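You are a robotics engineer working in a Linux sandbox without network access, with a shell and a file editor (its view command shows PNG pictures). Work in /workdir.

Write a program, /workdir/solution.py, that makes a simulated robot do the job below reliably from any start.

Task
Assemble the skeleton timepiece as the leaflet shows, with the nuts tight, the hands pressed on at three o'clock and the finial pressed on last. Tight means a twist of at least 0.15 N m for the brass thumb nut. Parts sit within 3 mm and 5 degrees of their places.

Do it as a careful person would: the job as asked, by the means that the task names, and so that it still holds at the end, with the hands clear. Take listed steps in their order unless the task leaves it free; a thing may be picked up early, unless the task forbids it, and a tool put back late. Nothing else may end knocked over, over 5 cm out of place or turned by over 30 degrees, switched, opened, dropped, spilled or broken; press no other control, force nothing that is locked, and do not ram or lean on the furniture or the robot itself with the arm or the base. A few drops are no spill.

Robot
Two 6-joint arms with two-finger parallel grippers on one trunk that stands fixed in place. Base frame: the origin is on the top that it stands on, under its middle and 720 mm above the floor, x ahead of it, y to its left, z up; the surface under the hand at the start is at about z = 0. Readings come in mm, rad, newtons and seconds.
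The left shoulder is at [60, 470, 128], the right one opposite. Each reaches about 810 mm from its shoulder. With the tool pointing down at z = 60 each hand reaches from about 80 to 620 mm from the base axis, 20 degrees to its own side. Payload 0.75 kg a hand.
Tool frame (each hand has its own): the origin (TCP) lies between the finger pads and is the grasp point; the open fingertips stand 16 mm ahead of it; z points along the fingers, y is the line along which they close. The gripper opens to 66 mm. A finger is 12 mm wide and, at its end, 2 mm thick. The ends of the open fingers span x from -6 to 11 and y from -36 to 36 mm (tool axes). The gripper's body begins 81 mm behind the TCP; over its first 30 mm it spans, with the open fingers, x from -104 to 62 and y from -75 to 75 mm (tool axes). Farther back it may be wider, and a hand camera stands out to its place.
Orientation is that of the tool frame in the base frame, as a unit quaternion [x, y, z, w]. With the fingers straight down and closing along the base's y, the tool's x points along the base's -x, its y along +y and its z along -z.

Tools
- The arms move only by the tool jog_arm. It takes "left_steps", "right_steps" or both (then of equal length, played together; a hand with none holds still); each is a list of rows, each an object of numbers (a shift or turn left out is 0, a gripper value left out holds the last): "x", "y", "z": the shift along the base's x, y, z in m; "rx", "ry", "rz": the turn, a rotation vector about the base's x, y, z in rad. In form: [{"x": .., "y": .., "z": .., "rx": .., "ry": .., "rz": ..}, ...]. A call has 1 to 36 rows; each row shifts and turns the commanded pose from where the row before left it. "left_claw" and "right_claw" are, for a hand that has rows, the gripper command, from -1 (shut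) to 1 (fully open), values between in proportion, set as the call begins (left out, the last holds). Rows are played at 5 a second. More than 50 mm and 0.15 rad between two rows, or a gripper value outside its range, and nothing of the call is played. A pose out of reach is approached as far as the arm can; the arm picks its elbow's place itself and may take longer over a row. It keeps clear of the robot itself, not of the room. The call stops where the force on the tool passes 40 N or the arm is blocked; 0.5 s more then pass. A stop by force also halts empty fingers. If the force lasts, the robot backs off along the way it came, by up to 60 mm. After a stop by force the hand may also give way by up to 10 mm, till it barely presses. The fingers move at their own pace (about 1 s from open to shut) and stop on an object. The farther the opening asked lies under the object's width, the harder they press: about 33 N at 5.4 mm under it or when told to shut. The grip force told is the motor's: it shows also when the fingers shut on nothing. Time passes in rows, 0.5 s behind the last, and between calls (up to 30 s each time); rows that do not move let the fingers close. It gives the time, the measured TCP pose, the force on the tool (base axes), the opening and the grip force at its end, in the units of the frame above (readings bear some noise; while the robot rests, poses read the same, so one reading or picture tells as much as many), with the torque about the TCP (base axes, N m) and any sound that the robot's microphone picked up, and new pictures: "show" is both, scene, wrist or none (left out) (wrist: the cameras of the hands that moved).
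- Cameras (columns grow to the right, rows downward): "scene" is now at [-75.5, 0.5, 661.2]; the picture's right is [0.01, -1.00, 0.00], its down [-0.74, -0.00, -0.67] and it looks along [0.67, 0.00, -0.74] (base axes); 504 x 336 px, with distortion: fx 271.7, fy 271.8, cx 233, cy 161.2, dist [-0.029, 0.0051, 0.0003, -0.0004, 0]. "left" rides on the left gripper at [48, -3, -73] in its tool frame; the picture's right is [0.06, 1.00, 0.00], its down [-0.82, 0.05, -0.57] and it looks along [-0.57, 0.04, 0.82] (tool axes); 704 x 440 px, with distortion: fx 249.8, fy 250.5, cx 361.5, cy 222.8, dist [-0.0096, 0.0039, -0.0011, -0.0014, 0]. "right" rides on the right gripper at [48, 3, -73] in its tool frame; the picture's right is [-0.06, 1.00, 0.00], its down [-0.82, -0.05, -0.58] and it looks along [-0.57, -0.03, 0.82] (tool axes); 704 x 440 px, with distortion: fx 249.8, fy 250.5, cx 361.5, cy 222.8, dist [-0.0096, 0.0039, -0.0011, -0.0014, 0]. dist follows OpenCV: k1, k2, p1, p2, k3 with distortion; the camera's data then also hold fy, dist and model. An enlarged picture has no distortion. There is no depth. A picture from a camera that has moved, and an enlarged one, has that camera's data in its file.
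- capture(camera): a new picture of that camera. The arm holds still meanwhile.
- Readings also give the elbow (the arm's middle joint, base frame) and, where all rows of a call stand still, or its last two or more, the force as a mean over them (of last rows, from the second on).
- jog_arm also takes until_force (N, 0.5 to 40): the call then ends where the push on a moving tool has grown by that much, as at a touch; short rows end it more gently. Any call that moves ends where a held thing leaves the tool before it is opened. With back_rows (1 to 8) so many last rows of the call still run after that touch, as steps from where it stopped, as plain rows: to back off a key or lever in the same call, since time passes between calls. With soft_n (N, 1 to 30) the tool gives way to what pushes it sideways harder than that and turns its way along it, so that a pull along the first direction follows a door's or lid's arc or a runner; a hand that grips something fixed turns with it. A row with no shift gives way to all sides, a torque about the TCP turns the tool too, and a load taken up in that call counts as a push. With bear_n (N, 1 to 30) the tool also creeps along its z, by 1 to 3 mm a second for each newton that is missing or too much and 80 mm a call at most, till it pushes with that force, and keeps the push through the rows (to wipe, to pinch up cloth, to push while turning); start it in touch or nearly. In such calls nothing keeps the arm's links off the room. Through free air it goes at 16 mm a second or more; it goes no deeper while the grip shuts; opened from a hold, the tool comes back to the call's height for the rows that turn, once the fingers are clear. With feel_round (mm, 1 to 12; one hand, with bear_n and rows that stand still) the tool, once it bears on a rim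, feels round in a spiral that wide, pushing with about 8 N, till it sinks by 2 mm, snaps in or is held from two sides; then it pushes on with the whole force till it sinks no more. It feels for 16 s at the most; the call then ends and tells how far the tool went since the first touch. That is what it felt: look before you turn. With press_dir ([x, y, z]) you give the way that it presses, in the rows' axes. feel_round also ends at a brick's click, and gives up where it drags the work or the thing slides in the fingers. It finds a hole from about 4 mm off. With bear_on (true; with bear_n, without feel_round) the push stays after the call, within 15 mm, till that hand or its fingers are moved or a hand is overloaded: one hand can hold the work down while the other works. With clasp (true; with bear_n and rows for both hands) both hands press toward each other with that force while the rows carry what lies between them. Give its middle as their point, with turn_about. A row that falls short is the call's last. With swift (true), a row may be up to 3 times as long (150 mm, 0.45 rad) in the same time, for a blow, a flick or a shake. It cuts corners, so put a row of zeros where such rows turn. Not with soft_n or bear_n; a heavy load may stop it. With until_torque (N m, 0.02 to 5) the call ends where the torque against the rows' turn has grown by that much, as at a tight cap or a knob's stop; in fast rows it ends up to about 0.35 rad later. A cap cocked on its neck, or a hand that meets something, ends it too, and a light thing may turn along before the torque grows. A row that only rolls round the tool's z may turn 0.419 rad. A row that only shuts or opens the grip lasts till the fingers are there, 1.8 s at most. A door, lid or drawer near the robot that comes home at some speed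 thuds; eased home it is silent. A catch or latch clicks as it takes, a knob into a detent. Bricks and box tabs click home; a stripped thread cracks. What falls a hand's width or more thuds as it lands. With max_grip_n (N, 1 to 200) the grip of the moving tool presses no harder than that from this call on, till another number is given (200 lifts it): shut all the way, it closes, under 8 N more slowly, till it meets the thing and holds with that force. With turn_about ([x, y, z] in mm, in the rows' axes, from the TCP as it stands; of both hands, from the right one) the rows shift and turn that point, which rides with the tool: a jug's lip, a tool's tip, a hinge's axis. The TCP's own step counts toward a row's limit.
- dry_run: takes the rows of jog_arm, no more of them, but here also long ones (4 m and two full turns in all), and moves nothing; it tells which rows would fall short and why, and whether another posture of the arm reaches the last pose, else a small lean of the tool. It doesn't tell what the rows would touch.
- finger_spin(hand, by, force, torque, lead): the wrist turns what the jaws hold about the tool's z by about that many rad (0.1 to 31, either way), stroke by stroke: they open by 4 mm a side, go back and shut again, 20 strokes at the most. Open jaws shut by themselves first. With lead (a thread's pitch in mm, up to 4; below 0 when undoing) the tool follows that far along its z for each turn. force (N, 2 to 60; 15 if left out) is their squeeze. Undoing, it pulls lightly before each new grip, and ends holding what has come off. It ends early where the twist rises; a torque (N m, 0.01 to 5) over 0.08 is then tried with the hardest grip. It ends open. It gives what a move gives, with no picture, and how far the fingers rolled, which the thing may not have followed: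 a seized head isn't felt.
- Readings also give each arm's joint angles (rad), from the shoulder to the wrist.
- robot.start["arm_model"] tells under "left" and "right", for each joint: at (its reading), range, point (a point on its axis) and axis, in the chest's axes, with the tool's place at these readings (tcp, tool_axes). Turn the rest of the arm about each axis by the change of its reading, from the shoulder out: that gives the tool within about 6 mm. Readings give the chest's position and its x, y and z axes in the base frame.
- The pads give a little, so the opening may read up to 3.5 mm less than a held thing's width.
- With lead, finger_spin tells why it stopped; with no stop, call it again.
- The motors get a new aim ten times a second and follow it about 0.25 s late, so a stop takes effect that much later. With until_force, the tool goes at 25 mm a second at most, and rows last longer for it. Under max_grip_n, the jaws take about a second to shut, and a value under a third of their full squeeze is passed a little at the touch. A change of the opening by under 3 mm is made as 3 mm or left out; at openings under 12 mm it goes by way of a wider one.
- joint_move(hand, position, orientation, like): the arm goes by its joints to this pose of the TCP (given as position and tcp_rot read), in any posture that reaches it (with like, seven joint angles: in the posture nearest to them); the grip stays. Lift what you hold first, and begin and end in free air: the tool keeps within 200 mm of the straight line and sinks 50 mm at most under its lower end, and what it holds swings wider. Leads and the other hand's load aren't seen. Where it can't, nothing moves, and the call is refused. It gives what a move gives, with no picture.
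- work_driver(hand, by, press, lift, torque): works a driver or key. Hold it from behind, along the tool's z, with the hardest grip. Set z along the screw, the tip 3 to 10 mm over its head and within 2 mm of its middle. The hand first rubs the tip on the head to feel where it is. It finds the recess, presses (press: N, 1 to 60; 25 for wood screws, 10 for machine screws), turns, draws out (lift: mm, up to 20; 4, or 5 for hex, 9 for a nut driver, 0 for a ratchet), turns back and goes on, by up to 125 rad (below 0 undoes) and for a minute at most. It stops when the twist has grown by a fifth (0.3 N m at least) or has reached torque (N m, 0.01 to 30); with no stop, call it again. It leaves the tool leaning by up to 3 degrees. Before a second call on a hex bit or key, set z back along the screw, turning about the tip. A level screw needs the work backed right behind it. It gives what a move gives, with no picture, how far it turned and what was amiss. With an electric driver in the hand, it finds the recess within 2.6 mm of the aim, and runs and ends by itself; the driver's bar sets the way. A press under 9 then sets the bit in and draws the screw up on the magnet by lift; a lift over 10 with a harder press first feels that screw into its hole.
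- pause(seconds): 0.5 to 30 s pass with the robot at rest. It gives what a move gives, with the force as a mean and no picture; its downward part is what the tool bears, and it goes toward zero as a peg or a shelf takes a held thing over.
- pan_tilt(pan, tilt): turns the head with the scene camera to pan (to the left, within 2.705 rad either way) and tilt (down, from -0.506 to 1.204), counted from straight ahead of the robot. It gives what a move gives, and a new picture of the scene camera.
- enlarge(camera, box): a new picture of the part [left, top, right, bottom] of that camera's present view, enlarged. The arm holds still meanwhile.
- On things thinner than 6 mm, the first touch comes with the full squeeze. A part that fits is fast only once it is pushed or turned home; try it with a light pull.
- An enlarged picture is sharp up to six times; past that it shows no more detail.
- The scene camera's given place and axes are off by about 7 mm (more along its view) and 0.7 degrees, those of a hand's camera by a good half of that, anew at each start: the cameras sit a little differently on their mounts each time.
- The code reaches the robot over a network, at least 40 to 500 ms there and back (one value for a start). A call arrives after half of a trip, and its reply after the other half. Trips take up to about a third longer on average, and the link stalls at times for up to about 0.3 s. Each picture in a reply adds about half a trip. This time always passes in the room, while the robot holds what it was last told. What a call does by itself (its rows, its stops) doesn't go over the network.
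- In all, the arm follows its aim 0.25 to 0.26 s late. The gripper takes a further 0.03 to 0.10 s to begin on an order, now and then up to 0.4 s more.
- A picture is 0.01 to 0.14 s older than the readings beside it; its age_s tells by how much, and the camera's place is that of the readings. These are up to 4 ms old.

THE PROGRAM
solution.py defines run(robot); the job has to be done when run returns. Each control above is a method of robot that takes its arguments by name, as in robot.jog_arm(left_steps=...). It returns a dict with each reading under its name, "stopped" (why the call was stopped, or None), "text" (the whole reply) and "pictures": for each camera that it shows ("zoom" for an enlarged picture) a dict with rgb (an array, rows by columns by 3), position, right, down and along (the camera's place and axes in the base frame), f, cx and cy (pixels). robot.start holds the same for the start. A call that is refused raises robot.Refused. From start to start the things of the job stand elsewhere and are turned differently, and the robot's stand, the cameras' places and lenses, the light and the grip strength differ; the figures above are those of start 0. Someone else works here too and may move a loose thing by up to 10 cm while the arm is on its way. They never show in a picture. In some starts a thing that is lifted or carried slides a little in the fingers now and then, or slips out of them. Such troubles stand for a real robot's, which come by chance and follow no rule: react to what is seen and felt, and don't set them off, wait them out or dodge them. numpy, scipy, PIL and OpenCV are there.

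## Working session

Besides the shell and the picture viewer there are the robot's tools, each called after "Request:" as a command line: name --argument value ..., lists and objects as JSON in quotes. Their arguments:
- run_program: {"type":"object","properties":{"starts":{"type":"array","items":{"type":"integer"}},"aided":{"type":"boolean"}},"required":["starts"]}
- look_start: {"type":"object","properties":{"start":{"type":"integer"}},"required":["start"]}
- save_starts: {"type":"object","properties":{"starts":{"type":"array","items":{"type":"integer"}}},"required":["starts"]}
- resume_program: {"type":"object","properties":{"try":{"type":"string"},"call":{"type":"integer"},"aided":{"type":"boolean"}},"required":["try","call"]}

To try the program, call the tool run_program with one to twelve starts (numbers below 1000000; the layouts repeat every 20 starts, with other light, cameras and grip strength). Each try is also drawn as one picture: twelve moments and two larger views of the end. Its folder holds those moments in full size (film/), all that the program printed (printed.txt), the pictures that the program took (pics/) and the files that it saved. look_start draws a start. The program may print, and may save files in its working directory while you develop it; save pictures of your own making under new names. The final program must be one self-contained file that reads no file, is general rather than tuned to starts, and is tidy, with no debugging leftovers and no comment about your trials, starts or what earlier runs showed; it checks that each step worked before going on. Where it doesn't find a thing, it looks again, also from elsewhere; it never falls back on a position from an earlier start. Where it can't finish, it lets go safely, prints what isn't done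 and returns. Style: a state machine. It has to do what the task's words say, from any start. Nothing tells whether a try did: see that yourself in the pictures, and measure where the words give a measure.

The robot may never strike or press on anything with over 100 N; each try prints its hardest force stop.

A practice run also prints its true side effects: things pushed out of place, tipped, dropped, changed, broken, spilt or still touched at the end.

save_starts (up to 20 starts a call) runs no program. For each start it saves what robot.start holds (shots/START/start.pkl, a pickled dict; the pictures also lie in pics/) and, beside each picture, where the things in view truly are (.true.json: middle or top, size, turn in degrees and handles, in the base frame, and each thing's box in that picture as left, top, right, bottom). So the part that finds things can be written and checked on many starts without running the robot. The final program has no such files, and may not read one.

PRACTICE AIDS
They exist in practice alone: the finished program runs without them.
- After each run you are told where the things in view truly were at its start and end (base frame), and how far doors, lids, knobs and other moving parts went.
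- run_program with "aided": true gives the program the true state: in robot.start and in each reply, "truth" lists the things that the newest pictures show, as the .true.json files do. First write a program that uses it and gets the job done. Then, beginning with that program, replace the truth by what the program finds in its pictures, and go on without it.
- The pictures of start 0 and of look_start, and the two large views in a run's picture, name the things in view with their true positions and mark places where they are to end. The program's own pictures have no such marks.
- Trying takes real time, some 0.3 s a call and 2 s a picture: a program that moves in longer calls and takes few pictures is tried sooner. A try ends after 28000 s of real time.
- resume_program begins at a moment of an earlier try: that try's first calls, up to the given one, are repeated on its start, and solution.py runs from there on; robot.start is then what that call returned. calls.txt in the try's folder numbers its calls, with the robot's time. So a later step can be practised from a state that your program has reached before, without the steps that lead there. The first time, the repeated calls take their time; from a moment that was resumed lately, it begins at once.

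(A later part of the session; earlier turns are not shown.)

```bash
cd /workdir; cat src/d_parts.py; cat src/e_search.py | sed -n 1,175p
```

```text
# ------------------------------------------------------------------- parts
# A part's frame has its origin in the middle of its foot and z up its bore.

class Kind:
    """A kind of part: its shape, and the bands (radius, from z, to z) where fingers may hold it.

    It is `keyed` if it matters which way it points. `plainness` tells how readily its edges
    are met in pictures, `vividness` how well its colours usually stand out. `balance` is the
    height of its centre of mass, if that is not about half way up.
    """

    def __init__(self, name, solids, bands=(), keyed=False, reversible=False, plainness=1.0, vividness=0.55, balance=None):
        self.name, self.solids, self.bands = name, solids, bands
        self.keyed, self.reversible, self.plainness, self.vividness = keyed, reversible, plainness, vividness
        self.corners = np.vstack([solid.corners() for solid in solids])
        self.core = np.vstack([solid.corners() for solid in solids if type(solid) is Round] or [self.corners])
        self.height = self.corners[:, 2].max()
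        self.centre = EZ * (self.height + self.corners[:, 2].min()) / 2
        self.balance = self.centre if balance is None else EZ * balance
        self.radius = np.linalg.norm(self.corners - self.centre, axis=1).max()
        self.sprawling = any(np.hypot(*self.corners.T[:2]).max() > 1.5 * band[0] for band in bands)
        self.lumps = [solid.corners() for solid in solids] if self.radius > 100 else [self.corners]
        self.painted = [(solid, solid.corners()) for solid in solids if solid.colour is not None]

    def distance(self, X):
        return np.minimum.reduce([solid.distance(X) for solid in self.solids])

    def ways_to_lay(self):
        """Tilts at which the part may be let go on a level, each with the tilt at which it comes to rest, and its fall."""
        degrees = np.arange(181)
        height = -(np.c_[np.sin(rad(degrees)), 0 * degrees, np.cos(rad(degrees))] @ (self.core - self.balance).T).min(1)
        near = np.clip(degrees[:, None] + np.arange(-3, 4), 0, 180)
        rest = near[degrees, height[near].argmin(1)]
        for _ in range(6):
            rest = rest[rest]
        return [(rad(i), rad(rest[i]), height[i] - height[rest[i]]) for i in degrees
                if rest[i] == i or i % 15 == 0 and i - 8 > rest[i] == rest[min(i + 10, 180)]]


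class Thing:
    """A part, or the plate, with its best known pose."""

    def __init__(self, kind, T):
        self.kind, self.T, self.mounted = kind, T, False

    @property
    def middle(self):
        return apply(self.T, self.kind.centre)


def arbor(z):
    """The steel tube of a wheel, split where its disc sits."""
    return [Round(STEEL, 0, z, 5.75, bore=2.5, edges="bwi"), Round(STEEL, z, 44, 5.75, bore=2.5, edges="twi")]


def wheel(name, colour, top, tips, roots, inner, plainness=1.0):
    disc = [Round(None, top - 2, top, tips, bore=inner, edges="tb"),
            Round(None, top - 2, top, roots, bore=inner, edges="t"),
            Round(colour, top - 2, top, (tips + roots) / 2 - 0.3, bore=inner, edges="i"),
            Round(STEEL, top - 9, top - 3, 7.5, edges="")]
    return Kind(name, arbor(top - 2) + disc, [(5.75, top, 44), (5.75, 0, top - 9)], plainness=plainness, balance=11 + top / 2)


def pointer(name, half_width, shoulder, length):
    blade = [(5.5, -half_width), (shoulder, -half_width), (length, 0), (shoulder, half_width), (5.5, half_width)]
    return Kind(name, [Slab(DARK, 0, 1.5, blade, 1), Round(DARK, 0, 10, 6.2, bore=2.5)], [(6.2, 0, 10)], keyed=True, plainness=0.9)


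def anchor_arms():
    pieces = [(5, -2.2), (16.4, 10.9), (15.4, 14.9), (3.3, -0.1)], [(16.4, 10.9), (19.6, 18.4), (15.4, 19.4), (15.4, 14.9)]
    pieces += tuple([(-x, y) for x, y in piece[::-1]] for piece in pieces)
    return [Slab(DARK, 27.9, 31.7, piece) for piece in pieces]


def disc_mark(z, r, at=(0, 0)):
    return Round(DARK, z - 0.1, z + 0.01, r, edges="t", at=at)


BARREL = Kind("mainspring barrel", [Round(BRASS, 0, 12, 25, bore=2.5, edges="bwi"), Round(BRASS, 12, 14, 28.8, edges=""),
                                    Round(None, 12, 14, 29.8, edges="tb"), Round(None, 12, 14.01, 27.8, edges="t"),
                                    arbor(14)[1]], [(5.75, 14, 44), (25, 0, 12)], plainness=1.1, vividness=0.75, balance=9)
CENTRE = wheel("center wheel", BRASS, 19, 26.8, 24.8, 22)
THIRD = wheel("third wheel", BRASS, 23, 22.8, 20.8, 18)
FOURTH = wheel("fourth wheel", BRASS, 27, 19.8, 17.8, 15)
ESCAPE = wheel("escape wheel", STEEL, 31, 14.2, 12.2, 10, 0.87)
ANCHOR = Kind("pallet anchor", arbor(28) + [Round(STEEL, 43.9, 44, 5.75, bore=2.5, edges="")] + anchor_arms(),
              [(5.75, 32, 44), (5.75, 0, 28)], keyed=True, vividness=0.36)
STEM = Kind("bell stem", [Round(DARK, 0, 50, 8, bore=3.5)], [(8, 0, 50)], reversible=True, vividness=0.38)
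PILLAR = Kind("brass pillar", [Round(BRASS, 0, 4, 9, bore=3.5), Round(BRASS, 4, 41, 7, edges="w"),
                               Round(BRASS, 41, 45, 9, bore=3.5)], [(7, 5, 40)], reversible=True, plainness=0.9)
BELL = Kind("steel bell", [Round(None, 0, 8, 26, edges="bw"), Round(STEEL, 8, 14, 24, 22, edges=""),
                           Round(STEEL, 14, 19.9, 22, 10, edges=""), disc_mark(20, 3.7)], [(26, 0, 8)],
            plainness=1.15, vividness=0.8)
BRIDGE = Kind("bridge bar", [Slab(BRASS, 0, 8, rectangle(10, 124), 3)]
              + [Hole(DARK, 0, 8, r, at=(0, y)) for r, y in ((3.4, 112), (3.1, 32), (3.4, -112))], [(10, 0, 8)], keyed=True)
REST = Kind("wooden rest", [Slab(BRASS, 0, 10, rectangle(21, 7))])
NUT = Kind("brass thumb nut", [Round(BRASS, 0, 4, 7, bore=3.35, edges="bwi"), Round(None, 3.9, 4, 7, edges="t"),
                               Round(BRASS, 4, 13, 11, bore=3.35, edges=""), Round(BRASS, 12.9, 13, 11, bore=3.35, edges="i"),
                               Round(None, 4, 13, 11.5, bore=3.35, edges="tbw"),
                               Round(None, 4, 13, 11, bore=3.35, edges="t")], [(11.5, 4, 13)], plainness=1.2, vividness=0.6)
DIAL = Kind("clock face", [Round(None, 0, 4, 6, edges=""), Round(BRASS, 4, 13, 28),
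                           Round(STEEL, 13, 13.4, 27.05, edges="t"), disc_mark(13.4, 2.96)], [(28, 4, 13)], keyed=True, vividness=0.7)
HOUR = pointer("hour hand", 2.5, 11.9, 16.9)
MINUTE = pointer("minute hand", 1.5, 18.2, 26.2)
FINIAL = Kind("finial", [Round(BRASS, 0, 8.5, 6.55, bore=2.5, edges="bwi"), Round(BRASS, 8.5, 11, 6.55, 6.02, edges="tw"),
                         Round(BRASS, 11, 12.4, 6.02, 3.5, edges="w"), Round(BRASS, 12.4, 13, 3.5, 1, edges="")], [(6.5, 0, 9)],
              plainness=0.88)
HANDS = (HOUR, MINUTE)
POINTED = (ANCHOR, *HANDS)

# The plate's frame has its origin in the middle of the brass sheet, on top. Its pins stand in a row along y.
ROW = -22
BELL_STUD = (38, -50)
STUDS = [(ROW, 118), (ROW, -106), BELL_STUD]
TALL_PIN = (ROW, 38)
STUD_TOP, PIN_TOP, TALL_PIN_TOP = 62.7, 40, 90
MAT, TABLE, PLATE_LEVEL = 10, 0, 36


def pin(at, top):
    return [Round(STEEL, 0, top - 2, 2, edges="bw", at=at), Round(STEEL, top - 2, top, 2, 0.9, edges="tw", at=at)]


def stud(at):
    return [Round(STEEL, 0, 52, 3, edges="bw", at=at), Round(STEEL, 52, STUD_TOP - 0.6, 3, edges="w", at=at),
            Round(STEEL, STUD_TOP - 0.6, STUD_TOP, 3, 2.4, edges="t", at=at)]


PLATE_BODY = [Slab(BRASS, -22, -5, rectangle(72.2, 134.4), 8), Slab(BRASS, -1.4, 0, rectangle(65.05, 127.55), 4)]
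PLATE_POSTS = sum([pin((ROW, y), PIN_TOP) for y in (75, 4, -26, -53, -80)] + [stud(at) for at in STUDS],
                  pin(TALL_PIN, TALL_PIN_TOP))
PLATE = Kind("plate", PLATE_BODY + PLATE_POSTS, keyed=True)
SHEET, POSTS = Kind("sheet", PLATE_BODY[1:]), Kind("posts", PLATE_POSTS)
KINDS = [BARREL, CENTRE, THIRD, FOURTH, ESCAPE, ANCHOR, STEM, PILLAR, BELL, NUT, DIAL, HOUR, MINUTE, FINIAL]


class Step:
    """One step of the leaflet: which part goes on which post, how high it sits, and which way it points.

    `mouth` is how high in the part its bore begins, `bite` how deep the post has to go in to be surely in the bore.
    """

    def __init__(self, kind, post, top, height, yaw=0, fixing="SEAT", mouth=0, bore=(0, 0), bite=3.5):
        self.kind, self.fixing, self.bite = kind, fixing, bite
        self.tip = np.array([*post, top], float)
        self.mouth = np.array([*bore, mouth], float)
        self.seat = pose([*post, height], rot(EZ * rad(yaw))) @ pose([-bore[0], -bore[1], 0])
        self.travel = top - height - mouth


BRIDGE_MIDDLE = Step(BRIDGE, TALL_PIN, TALL_PIN_TOP, 45, bore=(0, 32), bite=5.5)
BRIDGE_END = Step(BRIDGE, STUDS[1], STUD_TOP, 45, bore=(0, -112))
FACE = Step(DIAL, TALL_PIN, TALL_PIN_TOP, 49, mouth=4)
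LEAFLET = [
    Step(BARREL, (ROW, 75), PIN_TOP, 0),
    Step(CENTRE, TALL_PIN, TALL_PIN_TOP, 0),
    Step(THIRD, (ROW, 4), PIN_TOP, 0),
    Step(FOURTH, (ROW, -26), PIN_TOP, 0),
    Step(ESCAPE, (ROW, -53), PIN_TOP, 0),
    Step(ANCHOR, (ROW, -80), PIN_TOP, 0),
    Step(STEM, BELL_STUD, STUD_TOP, 0),
    *[Step(PILLAR, post, STUD_TOP, 0) for post in STUDS[:2]],
    Step(BELL, BELL_STUD, STUD_TOP, 33, mouth=17),
    BRIDGE_MIDDLE,
    *[Step(NUT, post, STUD_TOP, 53, fixing="SCREW", bite=1.9) for post in STUDS],
    FACE,
    Step(HOUR, TALL_PIN, TALL_PIN_TOP, 63, yaw=-90, fixing="PRESS"),
    Step(MINUTE, TALL_PIN, TALL_PIN_TOP, 73, fixing="PRESS"),
    Step(FINIAL, TALL_PIN, TALL_PIN_TOP, 83, fixing="PRESS", bite=1.9),
]


# ----------------------------------------------------------- finding things

def ramp(x, zero, one):
    return np.clip((x - zero) / (one - zero), 0, 1)


def grown(mask, radius):
    return cv2.distanceTransform((mask == 0).astype(np.uint8), cv2.DIST_L2, 5) <= radius


def bulky(mask, density):
    """The parts of a mask that are far larger than any part of the timepiece."""
    return grown(~grown(~mask, 38 * density), 40 * density) & mask


def mat_colour(picture):
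    """The colour of the blue mat in a picture, or None if too little of it shows."""
    rgb = picture.rgb[::4, ::4].reshape(-1, 3).astype(float)
    blue = (rgb[:, 2] > 1.2 * rgb[:, 0]) & (rgb[:, 2] > 0.97 * rgb[:, 1]) & (rgb[:, 1] > 55)
    return np.median(rgb[blue], axis=0) if blue.mean() > 0.04 else None


class Plan:
    """A picture laid out on a level round a point, each cell rated as brass, steel, dark or ground.

    The ground is the table and the mat or, given the plate's pose, its sheet. That is of a deep, dull yellow,
    which brass on it may mirror.
    """

    def __init__(self, picture, mat, centre, half, density, plate=None):
        self.picture, self.level, self.density = picture, centre[2], density
        self.floors = (TABLE, MAT) if plate is None else (PLATE_LEVEL, PLATE_LEVEL)
        self.origin = centre[:2] - half
        x, y = np.meshgrid(*[np.arange(low, high, 1 / density) for low, high in zip(self.origin, centre[:2] + half)])
        self.points = np.dstack([x, y, np.full(x.shape, self.level)]).astype(np.float32)
        uv = picture.project(self.points)
        self.seen = picture.shows(uv, 0)
        blur = max(0.5 * picture.f[0] / (picture.eye[2] - self.level) / density, 0.5)
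        rgb = picture.sample(cv2.GaussianBlur(picture.rgb.astype(np.float32), (0, 0), blur), uv)
        r, g, b = np.moveaxis(np.log((rgb + 6) / np.float32(mat + 6)), 2, 0)
        glaring = ramp(rgb[..., :2].min(2), 225, 245) * ramp(rgb[..., :2].min(2) - rgb[..., 2], 30, 60)
        red, yellow = np.maximum(ramp(r - g, 0.06, 0.18), glaring), np.maximum(ramp(r - b, 0.78, 1.05), glaring)
        dark = ramp(r, -0.8, -1.15) * (1 - red * yellow)
        share = np.dstack([red * yellow, red * (1 - yellow) * (1 - dark), dark, (1 - red) * (1 - dark)])
        bare = 0
        if plate is not None:
            sheet = ~grown(~self.covered([Thing(SHEET, plate)], 0), 3 * density)
            bare = ramp(g - b - np.percentile((g - b)[sheet], 75), -0.17, -0.08)
            share += bare[..., None] * (np.float32([0, 0, 0, 1]) - share)
            self.seen &= sheet
        self.ground = share[..., GROUND] * self.seen
        self.blue = (self.ground > 0.7) & (b - g > -0.25)
        self.worth = share - 0.4 * share[..., GROUND:] - np.float32([0.3, 0.1, 0.3, 0.35])
        self.worth[..., BRASS] += 0.65 * bare
        self.worth *= self.seen[..., None]

    def cells(self, X):
        eye = self.picture.eye
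        X = eye + (X - eye) * ((self.level - eye[2]) / np.minimum(X[:, 2:] - eye[2], -20))
        return (X[:, :2] - self.origin) * self.density

    def stamp(self, kind, T):
        """A painting of a part at pose T with ground round it, and the cell where its corner lies.

        The anchor's tube mirrors the mat when it stands upright, so it is left out then.
        """
        eye, border = apply(inv(T), self.picture.eye), int(np.ceil((1.5 + 0.08 * kind.radius) * self.density))
        cells = self.cells(apply(T, kind.corners))
        corner = np.floor(cells.min(0)).astype(int) - border
        image = np.zeros(tuple((np.ceil(cells.max(0)).astype(int) - corner + border + 1)[::-1]) + (4,), np.float32)

        def outline(X):
            return cv2.convexHull(np.round((self.cells(apply(T, X)) - corner) * 8).astype(np.int32))

        painted = kind.painted[2:] if kind is ANCHOR and T[2, 2] > 0.9 else kind.painted
        for solid, corners in sorted(painted, key=lambda item: -abs(eye[2] - (item[0].z0 + item[0].z1) / 2)):
            outlines = [outline(corners)]
            if solid.bore:
                outlines.append(outline(ring(solid.bore, solid.z1 if eye[2] > solid.z0 else solid.z0, 16)))
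            cv2.fillPoly(image, outlines, tuple(np.eye(4)[solid.colour]), shift=3)
            if 0 < solid.bore < 5:
                cv2.fillConvexPoly(image, outlines[1], (0, 0.3, 0.7, 0), shift=3)
        body = image.sum(2)
        image[..., GROUND] = cv2.dilate(body, np.ones((2 * border + 1,) * 2, np.uint8)) - body
        return image, corner

    def match(self, kind, T, reach):
        """Slides a part's painting by up to `reach` mm; gives the area that it explains (mm2) and its pose."""
        stamp, corner = self.stamp(kind, T)
        n = int(np.ceil(reach * self.density))
        shift = np.float32([[1, 0, n - corner[0]], [0, 1, n - corner[1]]])
        window = cv2.warpAffine(self.worth, shift, (stamp.shape[1] + 2 * n, stamp.shape[0] + 2 * n), flags=cv2.INTER_NEAREST)
        _, best, _, place = cv2.minMaxLoc(cv2.matchTemplate(window, stamp, cv2.TM_CCORR))
        height = self.picture.eye[2]
        nearness = (height - apply(T, kind.centre)[2]) / (height - self.level)
        return best / self.density ** 2, pose(np.r_[(np.array(place) - n) / self.density * nearness, 0]) @ T

    def most(self, kind, T):
        """The area that a part's painting at pose T could explain at best."""
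        return (self.stamp(kind, T)[0] @ [0.7, 0.9, 0.7, 0.25]).sum() / self.density ** 2

    def level_at(self, point):
        """The height of what lies round a point: the mat, the table, or something between."""
        near = (np.linalg.norm(self.points[..., :2] - point[:2], axis=2) < 32) & (self.ground > 0.7)
        return np.interp((self.blue[near].sum() + 1) / (near.sum() + 1), (0, 1), self.floors)

    def covered(self, things, margin=4):
        """The cells that these things cover in this view."""
        mask = np.zeros(self.seen.shape, np.uint8)
        for thing in things:
            for corners in thing.kind.lumps:
                cv2.fillConvexPoly(mask, cv2.convexHull(np.round(self.cells(apply(thing.T, corners))).astype(np.int32)), 1)
        return grown(mask, margin * self.density)

    def strange(self):
        """How surely each cell shows something other than ground."""
        return (ramp(self.ground, 0.7, 0.3) * self.seen).astype(np.float32)

    def small(self):
        """The same, without bulky things and long straight ones."""
        strange, length = self.strange(), int(85 * self.density) | 1
        closed = cv2.morphologyEx(strange, cv2.MORPH_CLOSE, np.ones((3, 3), np.uint8))
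        slight = ~bulky((closed > 0.5) | ~self.seen, self.density)
        straight = [cv2.morphologyEx(closed * slight, cv2.MORPH_OPEN, np.ones(shape, np.uint8)) for shape in ((1, length), (length, 1))]
        return np.maximum(strange - cv2.dilate(np.maximum(*straight), np.ones((3, 3), np.uint8)), 0) * slight

    def within(self, reach):
        return np.linalg.norm(self.points - self.picture.eye, axis=2) < reach

    def spots(self, things, reach):
        """Points near the middle of the view where something small and unknown stands out, and how much."""
        small = self.small() * ~self.covered(things)
        fine, broad = (cv2.GaussianBlur(small, (0, 0), width * self.density) for width in (4, 12))
        merit = (fine + 0.5 * broad) * self.within(reach) * (fine > 0.3)
        while merit.max() > 0:
            best = np.unravel_index(merit.argmax(), merit.shape)
            yield self.points[best].astype(float), float(fine[best])
            cv2.circle(merit, (int(best[1]), int(best[0])), int(24 * self.density), 0, -1)


def postures(kind, tilts):
    """Rotations of a part, spread over these tilts."""
    spins = np.arange(0, 2 * np.pi, np.pi / 4 if np.sin(max(tilts)) > 0.01 else np.pi / 12) if kind.keyed and kind is not DIAL else [0]
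    for tilt in tilts:
        if tilt <= np.pi / 2 + 0.01 or not kind.reversible:
            for way in np.linspace(0, 2 * np.pi, max(1, round((32 if len(tilts) == 1 else 16) * np.sin(tilt))), endpoint=False):
                for spin in spins:
                    yield rot(tilt * np.array([np.cos(way), np.sin(way), 0])) @ rot(EZ * spin)


def resting(kind, R, eye, point, level):
    """The pose of a part, turned by R, that touches a level and has its middle on the ray from the eye to a point."""
    height = level - ((kind.corners - kind.centre) @ R[2]).min()
    middle = eye + (point - eye) * (height - eye[2]) / (point[2] - eye[2])
    return pose(middle - R @ kind.centre, R)


def best_matches(plan, kind, point, tilts, reach, count):
    """The poses in which a part, lying about a point, best explains the colours there, each after its merit."""
    level = plan.level_at(point)

    def attempt(R, near, reach):
        return plan.match(kind, resting(kind, R, plan.picture.eye, near, level), reach)

    matches = []
    for area, T in sorted((attempt(R, point, reach) for R in postures(kind, tilts)), key=lambda match: -match[0]):
        if len(matches) < count and all(angle(T[:3, 2], other[:3, 2]) > 0.6 for _, other in matches):
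            matches.append((area, T))
    for step in (0.2, 0.1, 0.05) * (len(tilts) > 1):
        for i, (_, T) in enumerate(matches):
            turns = np.vstack([np.zeros(3), T[:3, :3].T[:2 + kind.keyed], -T[:3, :3].T[:2 + kind.keyed]]) * step
            matches[i] = max((attempt(rot(v) @ T[:3, :3], apply(T, kind.centre), 3) for v in turns), key=lambda match: match[0])
    return matches
```

```bash
cd /workdir; cat src/h_scene.py src/j_scout.py
```

```text
# ------------------------------------------------------------------- scene

BENCH, BENCH_HALF, BENCH_DENSITY = np.array([400.0, 0, 12]), np.array([320, 560]), 0.7
CARRY_HEIGHT, MAT_BEVEL = 150, 2.5


def bench_plan(picture, mat):
    return Plan(picture, mat, BENCH, BENCH_HALF, BENCH_DENSITY)


def signed_distance(mask):
    out, within = (cv2.distanceTransform(m.astype(np.uint8), cv2.DIST_L2, 5) for m in (~mask, mask))
    return np.minimum(out, 1000) / BENCH_DENSITY - np.minimum(within, 1000) / BENCH_DENSITY


class Scene:
    """What is known to be on the bench: the plate, the parts, the bridge's rests, the mat, and low or bulky clutter."""

    def __init__(self):
        self.plate = Thing(PLATE, pose([400, 0, PLATE_LEVEL]))
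        self.parts, self.rests, self.tried_grips = [], [], []
        self.maps, self.mat_back = None, 525

    def things(self, without=None):
        return [thing for thing in [self.plate] + self.parts + self.rests if thing is not without]

    def screens(self, point, reach, without=None):
        return [(thing.kind.solids, thing.T) for thing in self.things(without)
                if np.linalg.norm(thing.middle - point) < reach + thing.kind.radius]

    def assembly(self):
        """The shape of the plate with what is mounted on it."""
        return PLATE.solids + [Mounted(part.kind.solids, inv(self.plate.T) @ part.T) for part in self.parts if part.mounted]

    def move_plate(self, T):
        shift = T @ inv(self.plate.T)
        for thing in [self.plate] + [part for part in self.parts if part.mounted]:
            thing.T = shift @ thing.T

    def accounts_for(self, picture, point):
        """Whether a known part, or a rest, is seen at a point."""
        return any(picture.covers(apply(thing.T, thing.kind.corners), point, 4) for thing in self.parts + self.rests)

    def map_clutter(self, views):
        """Marks what no view shows as ground and no known thing accounts for."""
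        blue = ground = low = strange = False
        for picture, mat in views:
            plan = bench_plan(picture, mat)
            near, unknown = plan.within(430), ~plan.covered(self.things())
            blue, ground = blue | plan.blue & near, ground | (plan.ground > 0.7) & near
            low = low | (plan.small() > 0.5) & unknown & near
            strange = strange | (plan.strange() > 0.5) & unknown
        blue = cv2.morphologyEx(blue.astype(np.uint8), cv2.MORPH_OPEN, np.ones((15, 15), np.uint8))
        mat = cv2.fillConvexPoly(np.zeros_like(blue), cv2.boxPoints(cv2.minAreaRect(cv2.findNonZero(blue))).astype(np.int32), 1)
        covered = np.zeros_like(blue)
        cv2.fillConvexPoly(covered, cv2.convexHull(self.cells(apply(self.plate.T, PLATE.corners))), 1)
        masks = mat > 0, low & ~ground, bulky(strange & ~ground & (covered == 0), BENCH_DENSITY)
        self.maps = np.dstack([signed_distance(mask) for mask in masks]) - [MAT_BEVEL, 0, 0]
        self.mat_back = plan.points[mat > 0][:, 0].max()

    def add(self, part):
        """Notes a part. What was taken for clutter in its place is the part itself."""
        self.parts.append(part)
        if self.maps is not None:
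            footprint = np.zeros(self.maps.shape[:2], np.uint8)
            cv2.fillConvexPoly(footprint, cv2.convexHull(self.cells(apply(part.T, part.kind.corners))), 1)
            self.maps[..., 1] = signed_distance((self.maps[..., 1] < 0) & ~grown(footprint, 7 * BENCH_DENSITY))

    def add_bridge(self, T):
        """Notes the bridge. At first it lies across two wooden rests, which look much like nuts on edge once it is gone."""
        self.add(Thing(BRIDGE, T))
        along = T[:3, 1] * np.sign(T[1, 1])
        self.rests = self.rests or [Thing(REST, pose([*(T[:3, 3] + y * along)[:2], MAT], T[:3, :3])) for y in (-59, 70)]

    @staticmethod
    def cells(X):
        cells = (np.clip(X[..., :2] - BENCH[:2], -BENCH_HALF, BENCH_HALF - 3) + BENCH_HALF) * BENCH_DENSITY
        return np.round(cells).astype(np.int32)

    def aside(self, X):
        """How far points are, seen from above, from the mat, from low clutter and from bulky things."""
        if self.maps is None:
            return np.zeros(len(X)), np.full(len(X), 100.0), self.mat_back + 10 - X[:, 0]
        cells = self.cells(X)
        return self.maps[cells[:, 1], cells[:, 0]].T

    def free_places(self, part):
        """The roomiest level place for a part in each of some stretches of the bench."""
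        X = np.array([[x, y, 35.0] for x in range(190, 500, 10) for y in range(-300, 300, 10)])
        mat, low, bulk = self.aside(X)
        gaps = [thing.kind.distance(apply(inv(thing.T), X - EZ * 15)) for thing in self.things(part)]
        room = np.minimum.reduce(gaps + [low + 8, bulk - 20, np.abs(mat) + 14]) - min(part.kind.radius, 30)
        X[:, 2], merit = np.where(mat < 0, MAT, TABLE), np.minimum(room, 30) - 0.02 * np.abs(X[:, 0] - 300) - 5 * (mat > 0)
        stretches = [np.flatnonzero((X[:, 1] >= y) & (X[:, 1] < y + 120) & (room > 10)) for y in range(-300, 300, 120)]
        return [X[stretch[merit[stretch].argmax()]] for stretch in stretches if len(stretch)]

    def distances(self, X, without=None):
        """How far each point is from everything (up to 25 mm), and how far from bulky things if they stand upright.

        Bulky things rise behind the mat at least as steeply as the leaflet. Height over the mat
        or the table counts for more than other distances, as it is known better.
        """
        flat = X.reshape(-1, 3)
        z, (mat, low, bulk) = flat[:, 2], self.aside(flat)
        d = np.minimum.reduce([2.4 * (z - TABLE), outside(mat, 2.4 * (z - MAT), -999, 0), outside(low, z, -99, 24),
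                               np.maximum(bulk - 8, 0.57 * z - 0.82 * (flat[:, 0] - self.mat_back - 8))])
        for thing in self.things(without):
            corners = apply(thing.T, thing.kind.corners)
            near = np.flatnonzero(z < corners[:, 2].max() + 25)
            near = near[((flat[near, :2] > corners.min(0)[:2] - 25) & (flat[near, :2] < corners.max(0)[:2] + 25)).all(1)]
            d[near] = np.minimum(d[near], thing.kind.distance(apply(inv(thing.T), flat[near])))
        return np.stack([np.minimum(d, 25), outside(bulk - 8, z, -99, 93)]).reshape(2, *X.shape[:-1])


@lru_cache(64)
def hand_points(opening):
    """Points on the fingers and the gripper's body (tool frame), and the extra room that each needs."""
    points, room = [], []
    for back in (0, 3, 7, 12, 18, 25, 33, 42, 52, 62):
        for side in (-1, 1):
            a, b, c, d = finger_section(back, opening, side)
            rim = [a, b, c, d, (a + c) / 2, (b + d) / 2] + [(a + b) / 2, (c + d) / 2, (3 * b + d) / 4, (b + 3 * d) / 4] * (back > 20)
            points += rim
            room += [0.06 * back] * len(rim)
    body = [(x, y, -81) for x in np.linspace(-104, 62, 10) for y in np.linspace(-75, 75, 9)]
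    body += [(x, y, z) for z in (-100, -125) for x in (-104, 70) for y in np.linspace(-75, 75, 9)]
    body += [(x, y, -68) for x in (38, 62) for y in (-22, 0, 22)]
    return np.vstack([points, body]), np.r_[room, [9] * len(body)]


# ------------------------------------------------------- getting about, looking

# Views of the plate for the left arm (mirrored for the right): place on the plate, distance, bearing, lean.
PLATE_VIEWS = [((0, 0), 330, 0, 10), ((0, 60), 230, -50, 15), ((0, 0), 250, -70, 30), ((0, -30), 200, -20, 35),
               ((0, 60), 280, -150, 0), ((0, 40), 330, 40, 5), ((-20, 30), 170, -60, 25), ((0, 30), 260, -10, 15),
               ((0, 20), 300, -40, 5), ((0, 50), 220, 20, 20)]
CELLS = [np.array([x, side * y, 20.0]) for side in (1, -1)
         for x, y in [(200, 130), (350, 130), (500, 130), (500, 380), (350, 380), (200, 380)]]
SURE = 0.66


class Scout:
    """Moves the arms about above the bench, and keeps the scene up to date with their cameras."""

    def __init__(self, robot):
        self.arms = [Arm(robot, "left"), Arm(robot, "right")]
        self.calibration = Calibration(self.arms)
        self.scene = Scene()
        self.false_leads, self.hunches, self.examined, self.last_seen = [], [], [], {}

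    @staticmethod
    def rest(arm):
        point = arm.shoulder * [1, 0.85, 0] + [220, 0, 260]
        T = pose(point, tool_axes(arm.bearing(point), 0))
        if np.linalg.norm(arm.tool()[:3, 3] - point) > 40:
            arm.travel(T)

    def travel(self, arm, T, opening=None):
        """Takes one arm to a pose, with the other out of its way."""
        self.rest(self.arms[1 - self.arms.index(arm)])
        arm.travel(T, opening)

    def nearest_arm(self, point):
        return min(self.arms, key=lambda arm: np.linalg.norm(arm.shoulder - point))

    def view(self, arm, point, distance, bearing=0.0, lean=0.1, slant=0.17):
        """Takes the camera to where it sees a point, as nearly in the wanted way as it can."""
        X, room = hand_points(OPEN)
        ways = [(abs(extra) + 0.3 * pull + farther / 150, farther, pull, extra)
                for extra in rad(np.arange(-10, 50, 5)) for pull in (0, 0.3, 0.6, 1) for farther in (0, 20, 45, 80)]
        for _, farther, pull, extra in sorted(ways):
            T = arm.viewpoint(point, distance + farther, bearing + pull * wrap(arm.bearing(point) - bearing), lean + extra, slant)
            hand = apply(T, X)
            clear = hand[:, 2].min() > CARRY_HEIGHT and arm.crowding(T) < 10
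            if clear and arm.leeway(T) > 0.15 and (self.scene.distances(hand) - room).min() > 10:
                self.travel(arm, T, OPEN)
                return True
        return False

    # The plate

    def sight_plate(self, arm, view, reach, calibrated):
        """Looks at the plate in one way; gives its fit if it shows well."""
        (x, y), distance, bearing, lean = view
        if not self.view(arm, apply(self.scene.plate.T, [x, -arm.sign * y, 20]), distance, -arm.sign * rad(bearing), rad(lean)):
            return None
        shape = self.scene.assembly()
        fit = seek_plate(arm.picture(), arm.mat, shape, self.scene.plate.T, reach)
        if fit is None:
            return None
        picture = arm.picture(apply(fit.T, PLATE.corners))
        if calibrated:
            fit = fit_level(picture, shape, fit.T)
        else:
            fit = fit_edges([picture], shape, fit.T, np.zeros(3), stiffness(0.02, 5), (6, 4, 3, 2, 2))
        trace('sight_plate', fit.support, fit.T[:3, 3] - self.scene.plate.T[:3, 3]) if calibrated else 0  #dev
        return fit if fit.support > 0.65 else None

    def calibrate(self, arm):
        arm.find_mount()
        good = 0
        for view in PLATE_VIEWS:
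            if fit := self.sight_plate(arm, view, 40 if good else 150, False):
                self.scene.move_plate(self.calibration.learn(arm, fit))
                good += 1
            if good == 6:
                break
        if good < 3:
            raise Mishap("the plate was not made out")
        arm.gauge_friction()

    def locate_plate(self):
        """Finds the plate anew, in case it was moved."""
        seen = 0
        for view, arm in product(PLATE_VIEWS[:4], self.arms):
            if fit := self.sight_plate(arm, view, 30 if seen else 120, True):
                self.scene.move_plate(Calibration.plate_at([*fit.T[:2, 3], heading(fit.T[:3, 0])]))
                seen += 1
            if seen == 2:
                return
        raise Mishap("the plate was not made out")

    # The parts

    def missing(self, kinds):
        """Those of the kinds of which fewer parts are known than the leaflet needs."""
        known = [part.kind for part in self.scene.parts]
        return [kind for kind in kinds if known.count(kind) < sum(step.kind is kind for step in LEAFLET)]

    def accept(self, guess):
        """Notes a guessed part, unless its place is taken, it has twice proved false there, or all of its kind are mounted."""
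        kind, middle = guess.kind, apply(guess.T, guess.kind.centre)
        taken = any(np.linalg.norm(middle - part.middle) < 9 for part in self.scene.parts)
        failures = sum(part.kind is kind and np.linalg.norm(middle - part.middle) < 9 for part in self.false_leads)
        mounted = sum(part.kind is kind and part.mounted for part in self.scene.parts)
        if taken or failures > 1 or mounted == sum(step.kind is kind for step in LEAFLET):
            return False
        self.scene.add(Thing(kind, guess.T))
        return True

    def lose(self, part, place, genuine):
        """Forgets a part, which is to be sought again from some place."""
        self.scene.parts.remove(part)
        self.false_leads += [part] * (not genuine)
        if genuine or part.kind not in self.last_seen:
            self.last_seen[part.kind] = np.r_[place[:2], 20]

    def close_look(self, point, bearing):
        """A sighting of a point, or None. On the plate it is taken more steeply, and along the bridge."""
        arm, plate, slant = self.nearest_arm(point), None, 0.45
        if point[2] > PLATE_LEVEL and SHEET.distance(apply(inv(self.scene.plate.T), [*point[:2], PLATE_LEVEL])[None]) < 1:
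            plate, slant, bearing = self.scene.plate.T, 0.17, arm.bearing(point) + bearing / 3
        if not self.view(arm, point, 220, bearing, slant=slant):
            return None
        return Sighting(arm.picture(point + ring(52, 0, 8)), arm.mat, point, plate)

    def examine(self, spots, wanted, bearing):
        """Looks closely at spots (each with the picture that showed it); gives the looks that left doubt."""
        doubts = []
        for seen_in, point in spots:
            near = [other for other in self.examined if np.linalg.norm(point - other) < 12]
            near += [doubt for doubt in doubts if np.linalg.norm(point - doubt.point) < 24]
            if near or self.scene.accounts_for(seen_in, point) or not set(self.missing(wanted)) - {BRIDGE}:
                continue
            self.examined.append(point)
            sighting = self.close_look(point, bearing)
            while sighting and not self.scene.accounts_for(sighting.picture, point):
                guess = sighting.identify(KINDS, self.scene.things(), False)
                if not (guess and guess.trust > SURE and self.accept(guess)):
                    doubts.append(sighting)
                    break
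        return doubts

    def resolve(self, doubts, wanted, bearing):
        """Tries the missing kinds, in any posture, on close looks that showed no part standing flat.

        What seems to be there is looked at from another side, too.
        """
        for sighting in doubts:
            kinds = [kind for kind in self.missing(wanted) if kind is not BRIDGE]
            unknown = kinds and not self.scene.accounts_for(sighting.picture, sighting.point)
            guess = unknown and sighting.identify(kinds, self.scene.things(), True)
            if guess and guess.trust > 0.5:
                middle = apply(guess.T, guess.kind.centre)
                other = self.close_look(middle, bearing - 1.9 * np.sign(middle[1]))
                trust = other.weigh(guess, self.scene.things()) if other else guess.trust - 0.1
                trace('hunch', guess.kind.name, middle, np.degrees(angle(guess.T[:3, 2], EZ)), guess.trust, trust, _tr(_NAMES.get(guess.kind.name, guess.kind.name), middle))  #dev
                guess.trust = (guess.trust + trust) / 2
                if not (guess.trust > SURE and self.accept(guess)):
                    self.hunches.append(guess)

    def follow_hunches(self):
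        """Makes do with doubtful sightings of parts that are still missing."""
        for guess in sorted(self.hunches, key=lambda guess: -guess.trust):
            if guess.trust > 0.48 and self.missing([guess.kind]):
                self.accept(guess)

    def sweep(self, points, wanted, bearing=0.0, only_new=False):
        """Looks down on these points, then closely at what stands out there; gives the wide pictures."""
        views, doubts, faint = [], [], []
        for arm in self.arms:
            spots = []
            for point in points:
                if self.nearest_arm(point) is arm and self.view(arm, point, 330, bearing):
                    picture = arm.picture()
                    views.append((picture, arm.mat))
                    if BRIDGE in self.missing(wanted):
                        fit = seek_bridge(picture, arm.mat, pose(point), 200, self.scene.things())
                        if fit and fit.support > 0.6:
                            closer = arm.picture(apply(fit.T, ring(55, 0, 8)))
                            self.scene.add_bridge(turn_bridge(closer, fit.T))
                    spots += [(strength, picture, picture.on_level(picture.project(spot), 24)[0])
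                              for spot, strength in bench_plan(picture, arm.mat).spots(self.scene.things(), 385)
                              if not only_new or self.scene.aside(spot[None])[1] > 4]
            doubts += self.examine([spot[1:] for spot in spots if spot[0] > 0.6], wanted, bearing)
            faint += [spot for spot in spots if spot[0] <= 0.6]
        self.resolve(doubts, wanted, bearing)
        faint = [spot[1:] for spot in sorted(faint, key=lambda spot: -spot[0]) if not self.scene.accounts_for(*spot[1:])]
        self.resolve(self.examine(faint[:2 + len(points) // 3], wanted, bearing), wanted, bearing)
        return views

    def sweep_plate(self, wanted, bearing):
        """Looks for what has fallen on the plate: from both ends and steeply, so as to see past the bridge."""
        plate = self.scene.plate.T
        for arm in self.arms:
            point = apply(plate, [15, -arm.sign * 65, 0])
            if self.missing(wanted) and self.view(arm, point, 260, arm.bearing(point) + bearing / 2):
                picture = arm.picture(apply(plate, SHEET.corners))
                plan = Plan(picture, arm.mat, plate[:3, 3], 150, BENCH_DENSITY, plate)
                spots = islice(plan.spots([Thing(POSTS, plate)] + self.scene.parts, 385), 2)
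                spots = [(picture, picture.on_level(picture.project(spot), PLATE_LEVEL + 12)[0]) for spot, _ in spots]
                self.resolve(self.examine(spots, wanted, bearing), wanted, bearing)
                T = seek_fallen(picture, plate, self.scene.screens(point, 300)) if NUT in self.missing(wanted) else None
                if T is not None:
                    self.accept(Thing(NUT, T))

    def find_perched(self, place):
        """Looks whether a nut that was lost near a stud has stayed on the bell or the bridge; tells whether it has."""
        stud = min(apply(self.scene.plate.T, [[*post, 59] for post in STUDS]), key=lambda stud: np.linalg.norm(stud - place))
        arm = self.nearest_arm(stud)
        if np.hypot(*(stud - place)[:2]) > 40 or not self.view(arm, stud, 215, 0, rad(20), rad(15)):
            return False
        fit = seek_perched(arm.picture(stud + ring(40, 0, 8)), stud)
        trace('perched', fit.support, fit.pivot - stud, np.degrees(angle(fit.T[:3, 2], EZ))); mark((NUT, fit.T))  #dev
        return fit.support > 0.62 * NUT.plainness and np.hypot(*(fit.pivot - stud)[:2]) > 8 and self.accept(Thing(NUT, fit.T))

    def survey(self, bearing):
        """Makes out all loose parts afresh, and the clutter among them."""
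        self.hunches, self.examined = [], []
        self.scene.parts = [part for part in self.scene.parts if part.mounted]
        views = self.sweep(CELLS, KINDS + [BRIDGE], bearing)
        self.follow_hunches()
        self.scene.map_clutter(views)

    def search(self, kind, attempt):
        """Looks for a part where it was last seen, then ever farther from there.

        The first time, what lay there from the start is passed over; later it is all seen from other sides.
        """
        self.hunches, self.examined = [], []
        place, known, bearing = self.last_seen.get(kind), len(self.scene.parts), (0, 0.8, -0.8)[attempt % 3]
        if kind is NUT and place is not None and self.find_perched(place):
            return True
        cells = CELLS + [plate := self.scene.plate.middle]
        for cell in cells if place is None else [place] + sorted(cells, key=lambda cell: np.linalg.norm(cell - place)):
            if cell is plate:
                self.sweep_plate([kind], bearing)
            else:
                self.sweep([cell], [kind], bearing, place is not None and attempt % 3 == 0)
            if any(part.kind is kind for part in self.scene.parts[known:]):
                return True
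        self.follow_hunches()
        return False
```

```bash
cd /workdir; cat src/z_job.py src/l_fasten.py
```

```text
# --------------------------------------------------------------------- job

MAX_MISHAPS, MAX_SEARCHES, MAX_RELAYS, MAX_REGRIPS = 8, 5, 8, 4


class State(Enum):
    CALIBRATE = auto()
    SURVEY = auto()
    CHOOSE = auto()
    LOCATE = auto()
    SEARCH = auto()
    PICK = auto()
    RELAY = auto()
    PUT_BACK = auto()
    LEAVE = auto()
    ALIGN = auto()
    INSERT = auto()
    SEAT = auto()
    SCREW = auto()
    PRESS = auto()
    TAMP = auto()
    CHECK = auto()
    REGRIP = auto()
    REVIEW = auto()
    RIGHT = auto()
    RECOVER = auto()
    FINISH = auto()
    DONE = auto()


AT_THE_PLATE = {State.ALIGN, State.INSERT, State.SEAT, State.SCREW, State.PRESS, State.TAMP, State.CHECK, State.REVIEW, State.RIGHT}


class Job:
    """The state machine. The method of each state does its work and gives the next state."""

    def __init__(self, robot):
        self.scout = Scout(robot)
        self.scene = self.scout.scene
        self.done = self.mishaps = self.searches = self.relays = self.regrips = 0
        self.handling, self.plate_in_doubt, self.reviewed, self.faults = None, False, False, []

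    def run(self, state=State.CALIBRATE):
        while state is not State.DONE:
            try:
                state = getattr(self, state.name.lower())()
            except (Mishap, ArithmeticError, ValueError, cv2.error) as mishap:
                trace('!!', _tb.format_exc()[-700:]) if not isinstance(mishap, Mishap) else 0  #dev
                print(f"step {self.done + 1}, {state.name.lower()}: {mishap}")
                if self.done >= FRAGILE: return  #dev
                self.mishaps += 1
                self.plate_in_doubt |= state in AT_THE_PLATE
                if self.mishaps > MAX_MISHAPS + 3:
                    state = State.FINISH
                elif state not in (State.CALIBRATE, State.SURVEY):
                    state = State.RECOVER

    @property
    def step(self):
        return LEAFLET[self.done]

    def loose_parts(self):
        return [part for part in self.scene.parts if part.kind is self.step.kind and not part.mounted]

    def calibrate(self):
        for arm in self.scout.arms:
            self.scout.rest(arm)
        for arm in self.scout.arms:
            self.scout.calibrate(arm)
        return State.SURVEY

    def survey(self):
        self.scout.survey((0, 0.4, -0.4)[self.searches // 2])
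        trace('missing', [kind.name for kind in self.scout.missing(KINDS + [BRIDGE])], len(self.scene.parts))  #dev
        return State.CHOOSE

    def choose(self):
        if self.done == STOP: return State.DONE  #dev
        if self.mishaps > MAX_MISHAPS or self.relays > MAX_RELAYS:
            return State.FINISH
        if self.plate_in_doubt:
            return State.LOCATE
        if self.done == len(LEAFLET):
            return State.REVIEW
        if self.handling:
            return State.CHECK
        if not self.loose_parts():
            return State.SEARCH
        move = cheapest(plan_move(self.scout.arms, self.scene, part, self.step, self.relays) for part in self.loose_parts())
        if move.cost >= NEVER:
            self.scout.lose(move.part, move.part.middle, False)
            raise Mishap("found no way to take it")
        trace('==', self.step.kind.name, move.arm.side, 'final' if move.final else 'relay', 'cost', move.cost, 'pitch', round(np.degrees(move.hold.pitch)), 'h', apply(move.hold.T, PAD)[2], 'from', move.part.middle, round(np.degrees(angle(move.part.T[:3, 2], EZ))), 'to', move.goal[:3, 3], round(np.degrees(angle(move.goal[:3, 2], EZ))))  #dev
        self.handling = Handling(self.scout, move)
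        return State.PICK

    def locate(self):
        self.scout.locate_plate()
        self.plate_in_doubt = False
        return State.CHOOSE

    def search(self):
        """A part that is not to be found may have been taken for another, so now and then all are surveyed again."""
        if self.searches > MAX_SEARCHES:
            return State.FINISH
        if not self.scout.search(self.step.kind, self.searches):
            self.searches += 1
        return State.SURVEY if self.searches in (2, 4) and not self.loose_parts() else State.CHOOSE

    def pick(self):
        handling = self.handling
        self.scene.tried_grips.append(handling.part.T @ handling.grip)
        if not handling.approach():
            return State.LEAVE
        handling.close_in()
        handling.shut()
        handling.lift()
        return State.ALIGN if handling.final else State.RELAY

    def relay(self):
        self.handling.lay_down()
        return State.LEAVE

    def put_back(self):
        self.handling.put_back()
        return State.LEAVE

    def leave(self):
        """Leaves a part on the bench. If it was laid down other than upright, it may have rolled, and is sought anew."""
        handling, part = self.handling, self.handling.part
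        handling.withdraw()
        if handling.origin and part.T[2, 2] < 0.99:
            self.scout.lose(part, part.middle, True)
        self.handling, self.relays = None, self.relays + 1
        return State.CHOOSE

    def align(self):
        self.handling.align(self.step)
        return State.INSERT

    def insert(self):
        self.handling.insert(self.step)
        return State[self.step.fixing]

    def seat(self):
        self.handling.seat(self.step)
        return State.CHECK

    def screw(self):
        if self.handling.holding:
            self.handling.let_go()
        self.handling.withdraw()
        if not isinstance(self.handling, Screwing):
            self.handling = Screwing(self.scout, self.handling.part, self.step)
        self.handling.tighten()
        return State.CHECK

    def press(self):
        self.handling.press(self.step)
        return State.CHECK

    def tamp(self):
        self.handling.tamp(self.step)
        return State.CHECK

    def check(self):
        """Lets go and looks. A part that is not as it should be is worked on again, unless it is fast."""
        handling, near, name = self.handling, self.handling.holding, self.step.kind.name
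        if near:
            handling.let_go()
        else:
            handling.track(self.step)
        gap, askew = handling.inspect(self.step, near)
        handling.engaged = True
        fixed = self.step.fixing == "SEAT" or handling.tight or self.step.fixing == "PRESS" and handling.arm.snapped
        if self.step.fixing != "SEAT" and fixed:
            self.faults += [f"the {name} is fast, but sits badly"] * bool(askew > rad(8) or gap > 3.5)
        elif gap > SEATED or askew > rad(3) or not fixed:
            self.regrips += 1
            if self.regrips <= MAX_REGRIPS:
                tampable = self.step.fixing == "PRESS" and gap < 5 and askew < rad(2.5)
                return State.TAMP if tampable and self.regrips % 2 else State.REGRIP
            if gap > 3:
                return State.FINISH
            self.faults.append(f"the {name} may be loose or point aside")
        handling.part.T, handling.part.mounted = self.scene.plate.T @ inv(handling.plate.T) @ handling.goal, True
        self.plate_in_doubt = handling.plate_has_strayed()
        self.done += 1
        self.mishaps = self.searches = self.relays = self.regrips = 0
        self.handling, self.scene.tried_grips = None, []
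        handling.withdraw()
        return State.CHOOSE

    def regrip(self):
        """Takes hold again of a part that sits badly on its post."""
        if self.step.kind is not NUT:
            self.handling.take_again(self.step)
        if self.step.fixing == "PRESS" and self.regrips > 1:
            self.handling.try_pull(self.step)
        return State[self.step.fixing]

    def review(self):
        """Pressing may have turned the dial."""
        self.handling = Righting(self.scout)
        self.reviewed = self.handling.askew() < rad(3)
        self.regrips += 1
        return State.FINISH if self.reviewed or self.regrips > MAX_REGRIPS else State.RIGHT

    def right(self):
        self.handling.turn_back()
        return State.REVIEW

    def recover(self):
        """Frees the hand. A part that may be on its post stays there, one that is merely held is put back, any other is sought anew."""
        handling = self.handling
        if handling:
            arm = handling.arm
            place = apply(arm.tool(), TIP) if handling.holding else handling.part.middle
            handling.holding &= arm.opening > handling.hold.least
            if handling.holding and not handling.engaged:
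                return State.PUT_BACK
            if handling.holding:
                handling.let_go()
            else:
                arm.set_fingers(handling.hold.opening)
                arm.glide(handling.backed(arm.tool(), 25))
            handling.withdraw()
            if not handling.on_post:
                self.scout.lose(handling.part, place, handling.genuine)
                self.handling = None
        return State.CHOOSE

    def finish(self):
        for arm in self.scout.arms:
            with suppress(Mishap):
                arm.set_fingers(OPEN)
                arm.glide(raised(arm.tool(), max(CARRY_HEIGHT - apply(arm.tool(), TIP)[2], 0)))
            with suppress(Mishap):
                self.scout.rest(arm)
        left = [step.kind.name for step in LEAFLET[self.done:]] or ["the clock face may point aside"] * (not self.reviewed)
        if self.faults or left:
            print("not done:", ", ".join(self.faults + left))
        return State.DONE


def run(robot):
    Job(robot).run()
# --------------------------------------------------- turning mounted parts

THREAD_PITCH, FREE_TURNS = 1.0, 5.8
RESISTING, TIGHT = 0.12, 0.2


def plan_strokes(arms, scene, part, seat):
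    """The move with the longest strokes on a nut, and the spins of one stroke (clockwise)."""
    best = (-NEVER,)
    for arm, pitch in product(arms, rad([0, 10, 20, 30, 40])):
        hold = Hold(NUT, NUT.bands[0], pitch, 9)
        poses = seat @ SPINS @ hold.T
        able = (pose_costs(arm, scene, poses, hold.opening, 40, part) < 12) & (arm.leeway(poses) > 0.17)
        able &= np.abs(arm.joints(poses)[:, 5]) < 2.6
        for first in np.flatnonzero(able):
            spins = (first - np.arange(len(SPINS))) % len(SPINS)
            spins = spins[:able[spins].argmin()]
            best = max(best, (len(spins) - 9 * pitch, arm, hold, SPINS[spins]), key=lambda plan: plan[0])
    if best[0] < 0:
        raise Mishap("found no way to turn it")
    _, arm, hold, spins = best
    trace('strokes', arm.side, np.degrees(hold.pitch), len(spins))  #dev
    return Move(0, arm, part, hold, np.eye(4), spins[0] @ hold.T, seat), spins


class Screwing(Handling):
    """Runs a nut that stands on its stud down, stroke by stroke, and tightens it."""

    def __init__(self, scout, part, step):
        seat = scout.scene.plate.T @ step.seat
        part.T = raised(seat, np.clip(part.T[2, 3] - seat[2, 3], 0, 7))
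        move, self.spins = plan_strokes(scout.arms, scout.scene, part, seat)
        super().__init__(scout, move)
        self.on_post = self.engaged = True
        self.friction, self.turns, self.wrings, self.heights, self.idle = 0.1, 0, 0, [], [0.03] * 2
        self.track(step)

    def twist(self):
        """The torque in the wrist's last joint, with its friction (N m, clockwise)."""
        return -self.arm.torque @ self.arm.tool()[:3, 2]

    def stroke(self, spins, height):
        """Joint angles along a stroke, with the nut's foot at this height."""
        path = self.arm.joints(pose([*self.part.T[:2, 3], height], self.goal[:3, :3]) @ spins @ self.hold.T)
        return list(path[(len(path) - 1) % 2::2] if self.hold.pitch == 0 else path)

    def take_hold(self, spin, max_grip_n, tolerance):
        self.grip = spin @ self.hold.T
        self.home_in(0, tolerance)
        self.shut(max_grip_n)

    def run_down(self, turns):
        """A brisk stroke with a light grip, of so many turns at most."""
        spins = self.spins[:int(turns * len(SPINS)) + 1]
        self.take_hold(spins[0], 8, 2)
        self.turns += (len(spins) - 1) / len(SPINS)
        self.arm.follow(self.stroke(spins, self.part.T[2, 3] - 2), touching=True, swift=True)
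        trace('stroke', self.heights[-1] - self.goal[2, 3], 'turns', self.turns, 'twist', self.twist(), self.arm.opening, _tr('brass thumb nut', self.goal[:3, 3]))  #dev

    def wring(self):
        """A stroke in steps with a firm grip, in small ones where the nut resists; tells whether it withstands enough.

        What the twist reads while the nut runs freely does not count.
        The fingers hold best on the knurl's flats, so each such stroke begins at another spin.
        """
        arm, first, wary = self.arm, (0, 2, 1, 3)[self.wrings % 4], self.wrings > 0
        self.take_hold(self.spins[first], 26, 1.1)
        self.wrings += 1
        room, twists = 2 * np.pi * (len(self.spins) - 1 - first) / len(SPINS), [0, 0]
        while room > 0.1 and sum(twist > RESISTING for twist in twists) < 9:
            step = 0.02 if max(twists[-2:]) > RESISTING else 0.03 if wary and len(twists) < 5 else 0.19
            T = moved(arm.tool(arm.due), np.r_[-EZ * step, 0, 0, 0], self.part.middle)
            arm.follow([arm.joints(T)] * 2, touching=True)
            room -= step
            twists.append((self.twist() - self.friction) / np.cos(self.hold.pitch))
            trace('  wring', twists[-1], 'step', step, arm.force, arm.opening, _tr('brass thumb nut', self.goal[:3, 3]))  #dev
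            if arm.opening < self.hold.least + 1.5:
                break
            if twists[-1] < RESISTING:
                self.idle.append(twists[-1])
            if min(twists[-3:]) > RESISTING and np.mean(twists[-3:]) > TIGHT + np.clip(np.median(self.idle), 0, 0.04):
                return True
        return False

    def turn_back(self):
        """Opens the fingers and takes them back to where a stroke begins; that shows the wrist's friction, too."""
        arm = self.arm
        with suppress(Mishap):
            arm.set_fingers(self.hold.opening)
        self.holding = False
        back = self.stroke(self.spins, max(self.part.T[2, 3] - 0.5, self.goal[2, 3] - 2))[::-1]
        back = back[np.abs(np.array(back)[:, 5] - arm.q[5]).argmin():]
        arm.follow(back, swift=True)
        if len(back) > 2:
            self.friction += 0.3 * (np.clip(-self.twist(), 0.05, 0.2) - self.friction)

    def tighten(self):
        """The turns so far are counted, and checked against how far the nut has sunk."""
        self.approach()
        self.close_in()
        for _ in range(14 * len(SPINS) // len(self.spins)):
            if not self.find_part(4):
                raise Mishap("the nut is not seen on its stud")
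            self.heights.append(self.part.T[2, 3])
            left = FREE_TURNS - min(self.turns, (max(self.heights[:2]) - self.heights[-1]) / THREAD_PITCH + 1)
            with suppress(Mishap):
                if left > 0.2 and not self.wrings:
                    self.run_down(left)
                elif self.wring():
                    self.tight = True
                    return
            self.turn_back()
        raise Mishap("it did not get tight")


class Righting(Handling):
    """Looks at the dial under the hands, where it lies loose, and turns it back if it points aside."""

    def __init__(self, scout):
        scene = scout.scene
        dial = Thing(DIAL, scene.plate.T @ FACE.seat)
        scene.parts = [part for part in scene.parts if part.kind is not DIAL] + [dial]
        move = cheapest(Planner(arm, scene, dial, dial.T).to_seat(FACE) for arm in scout.arms)
        if move.cost >= NEVER:
            raise Mishap("found no way to the clock face")
        trace('== righting', move.arm.side, move.cost, 'pitch', round(np.degrees(move.hold.pitch)))  #dev
        super().__init__(scout, move)
        self.on_post = self.engaged = self.covered = True
        self.track(FACE)

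    def askew(self):
        return self.inspect(FACE, False)[1]

    def turn_back(self):
        self.take_again(FACE)
        self.point(FACE)
        self.let_go()
        self.withdraw()
```

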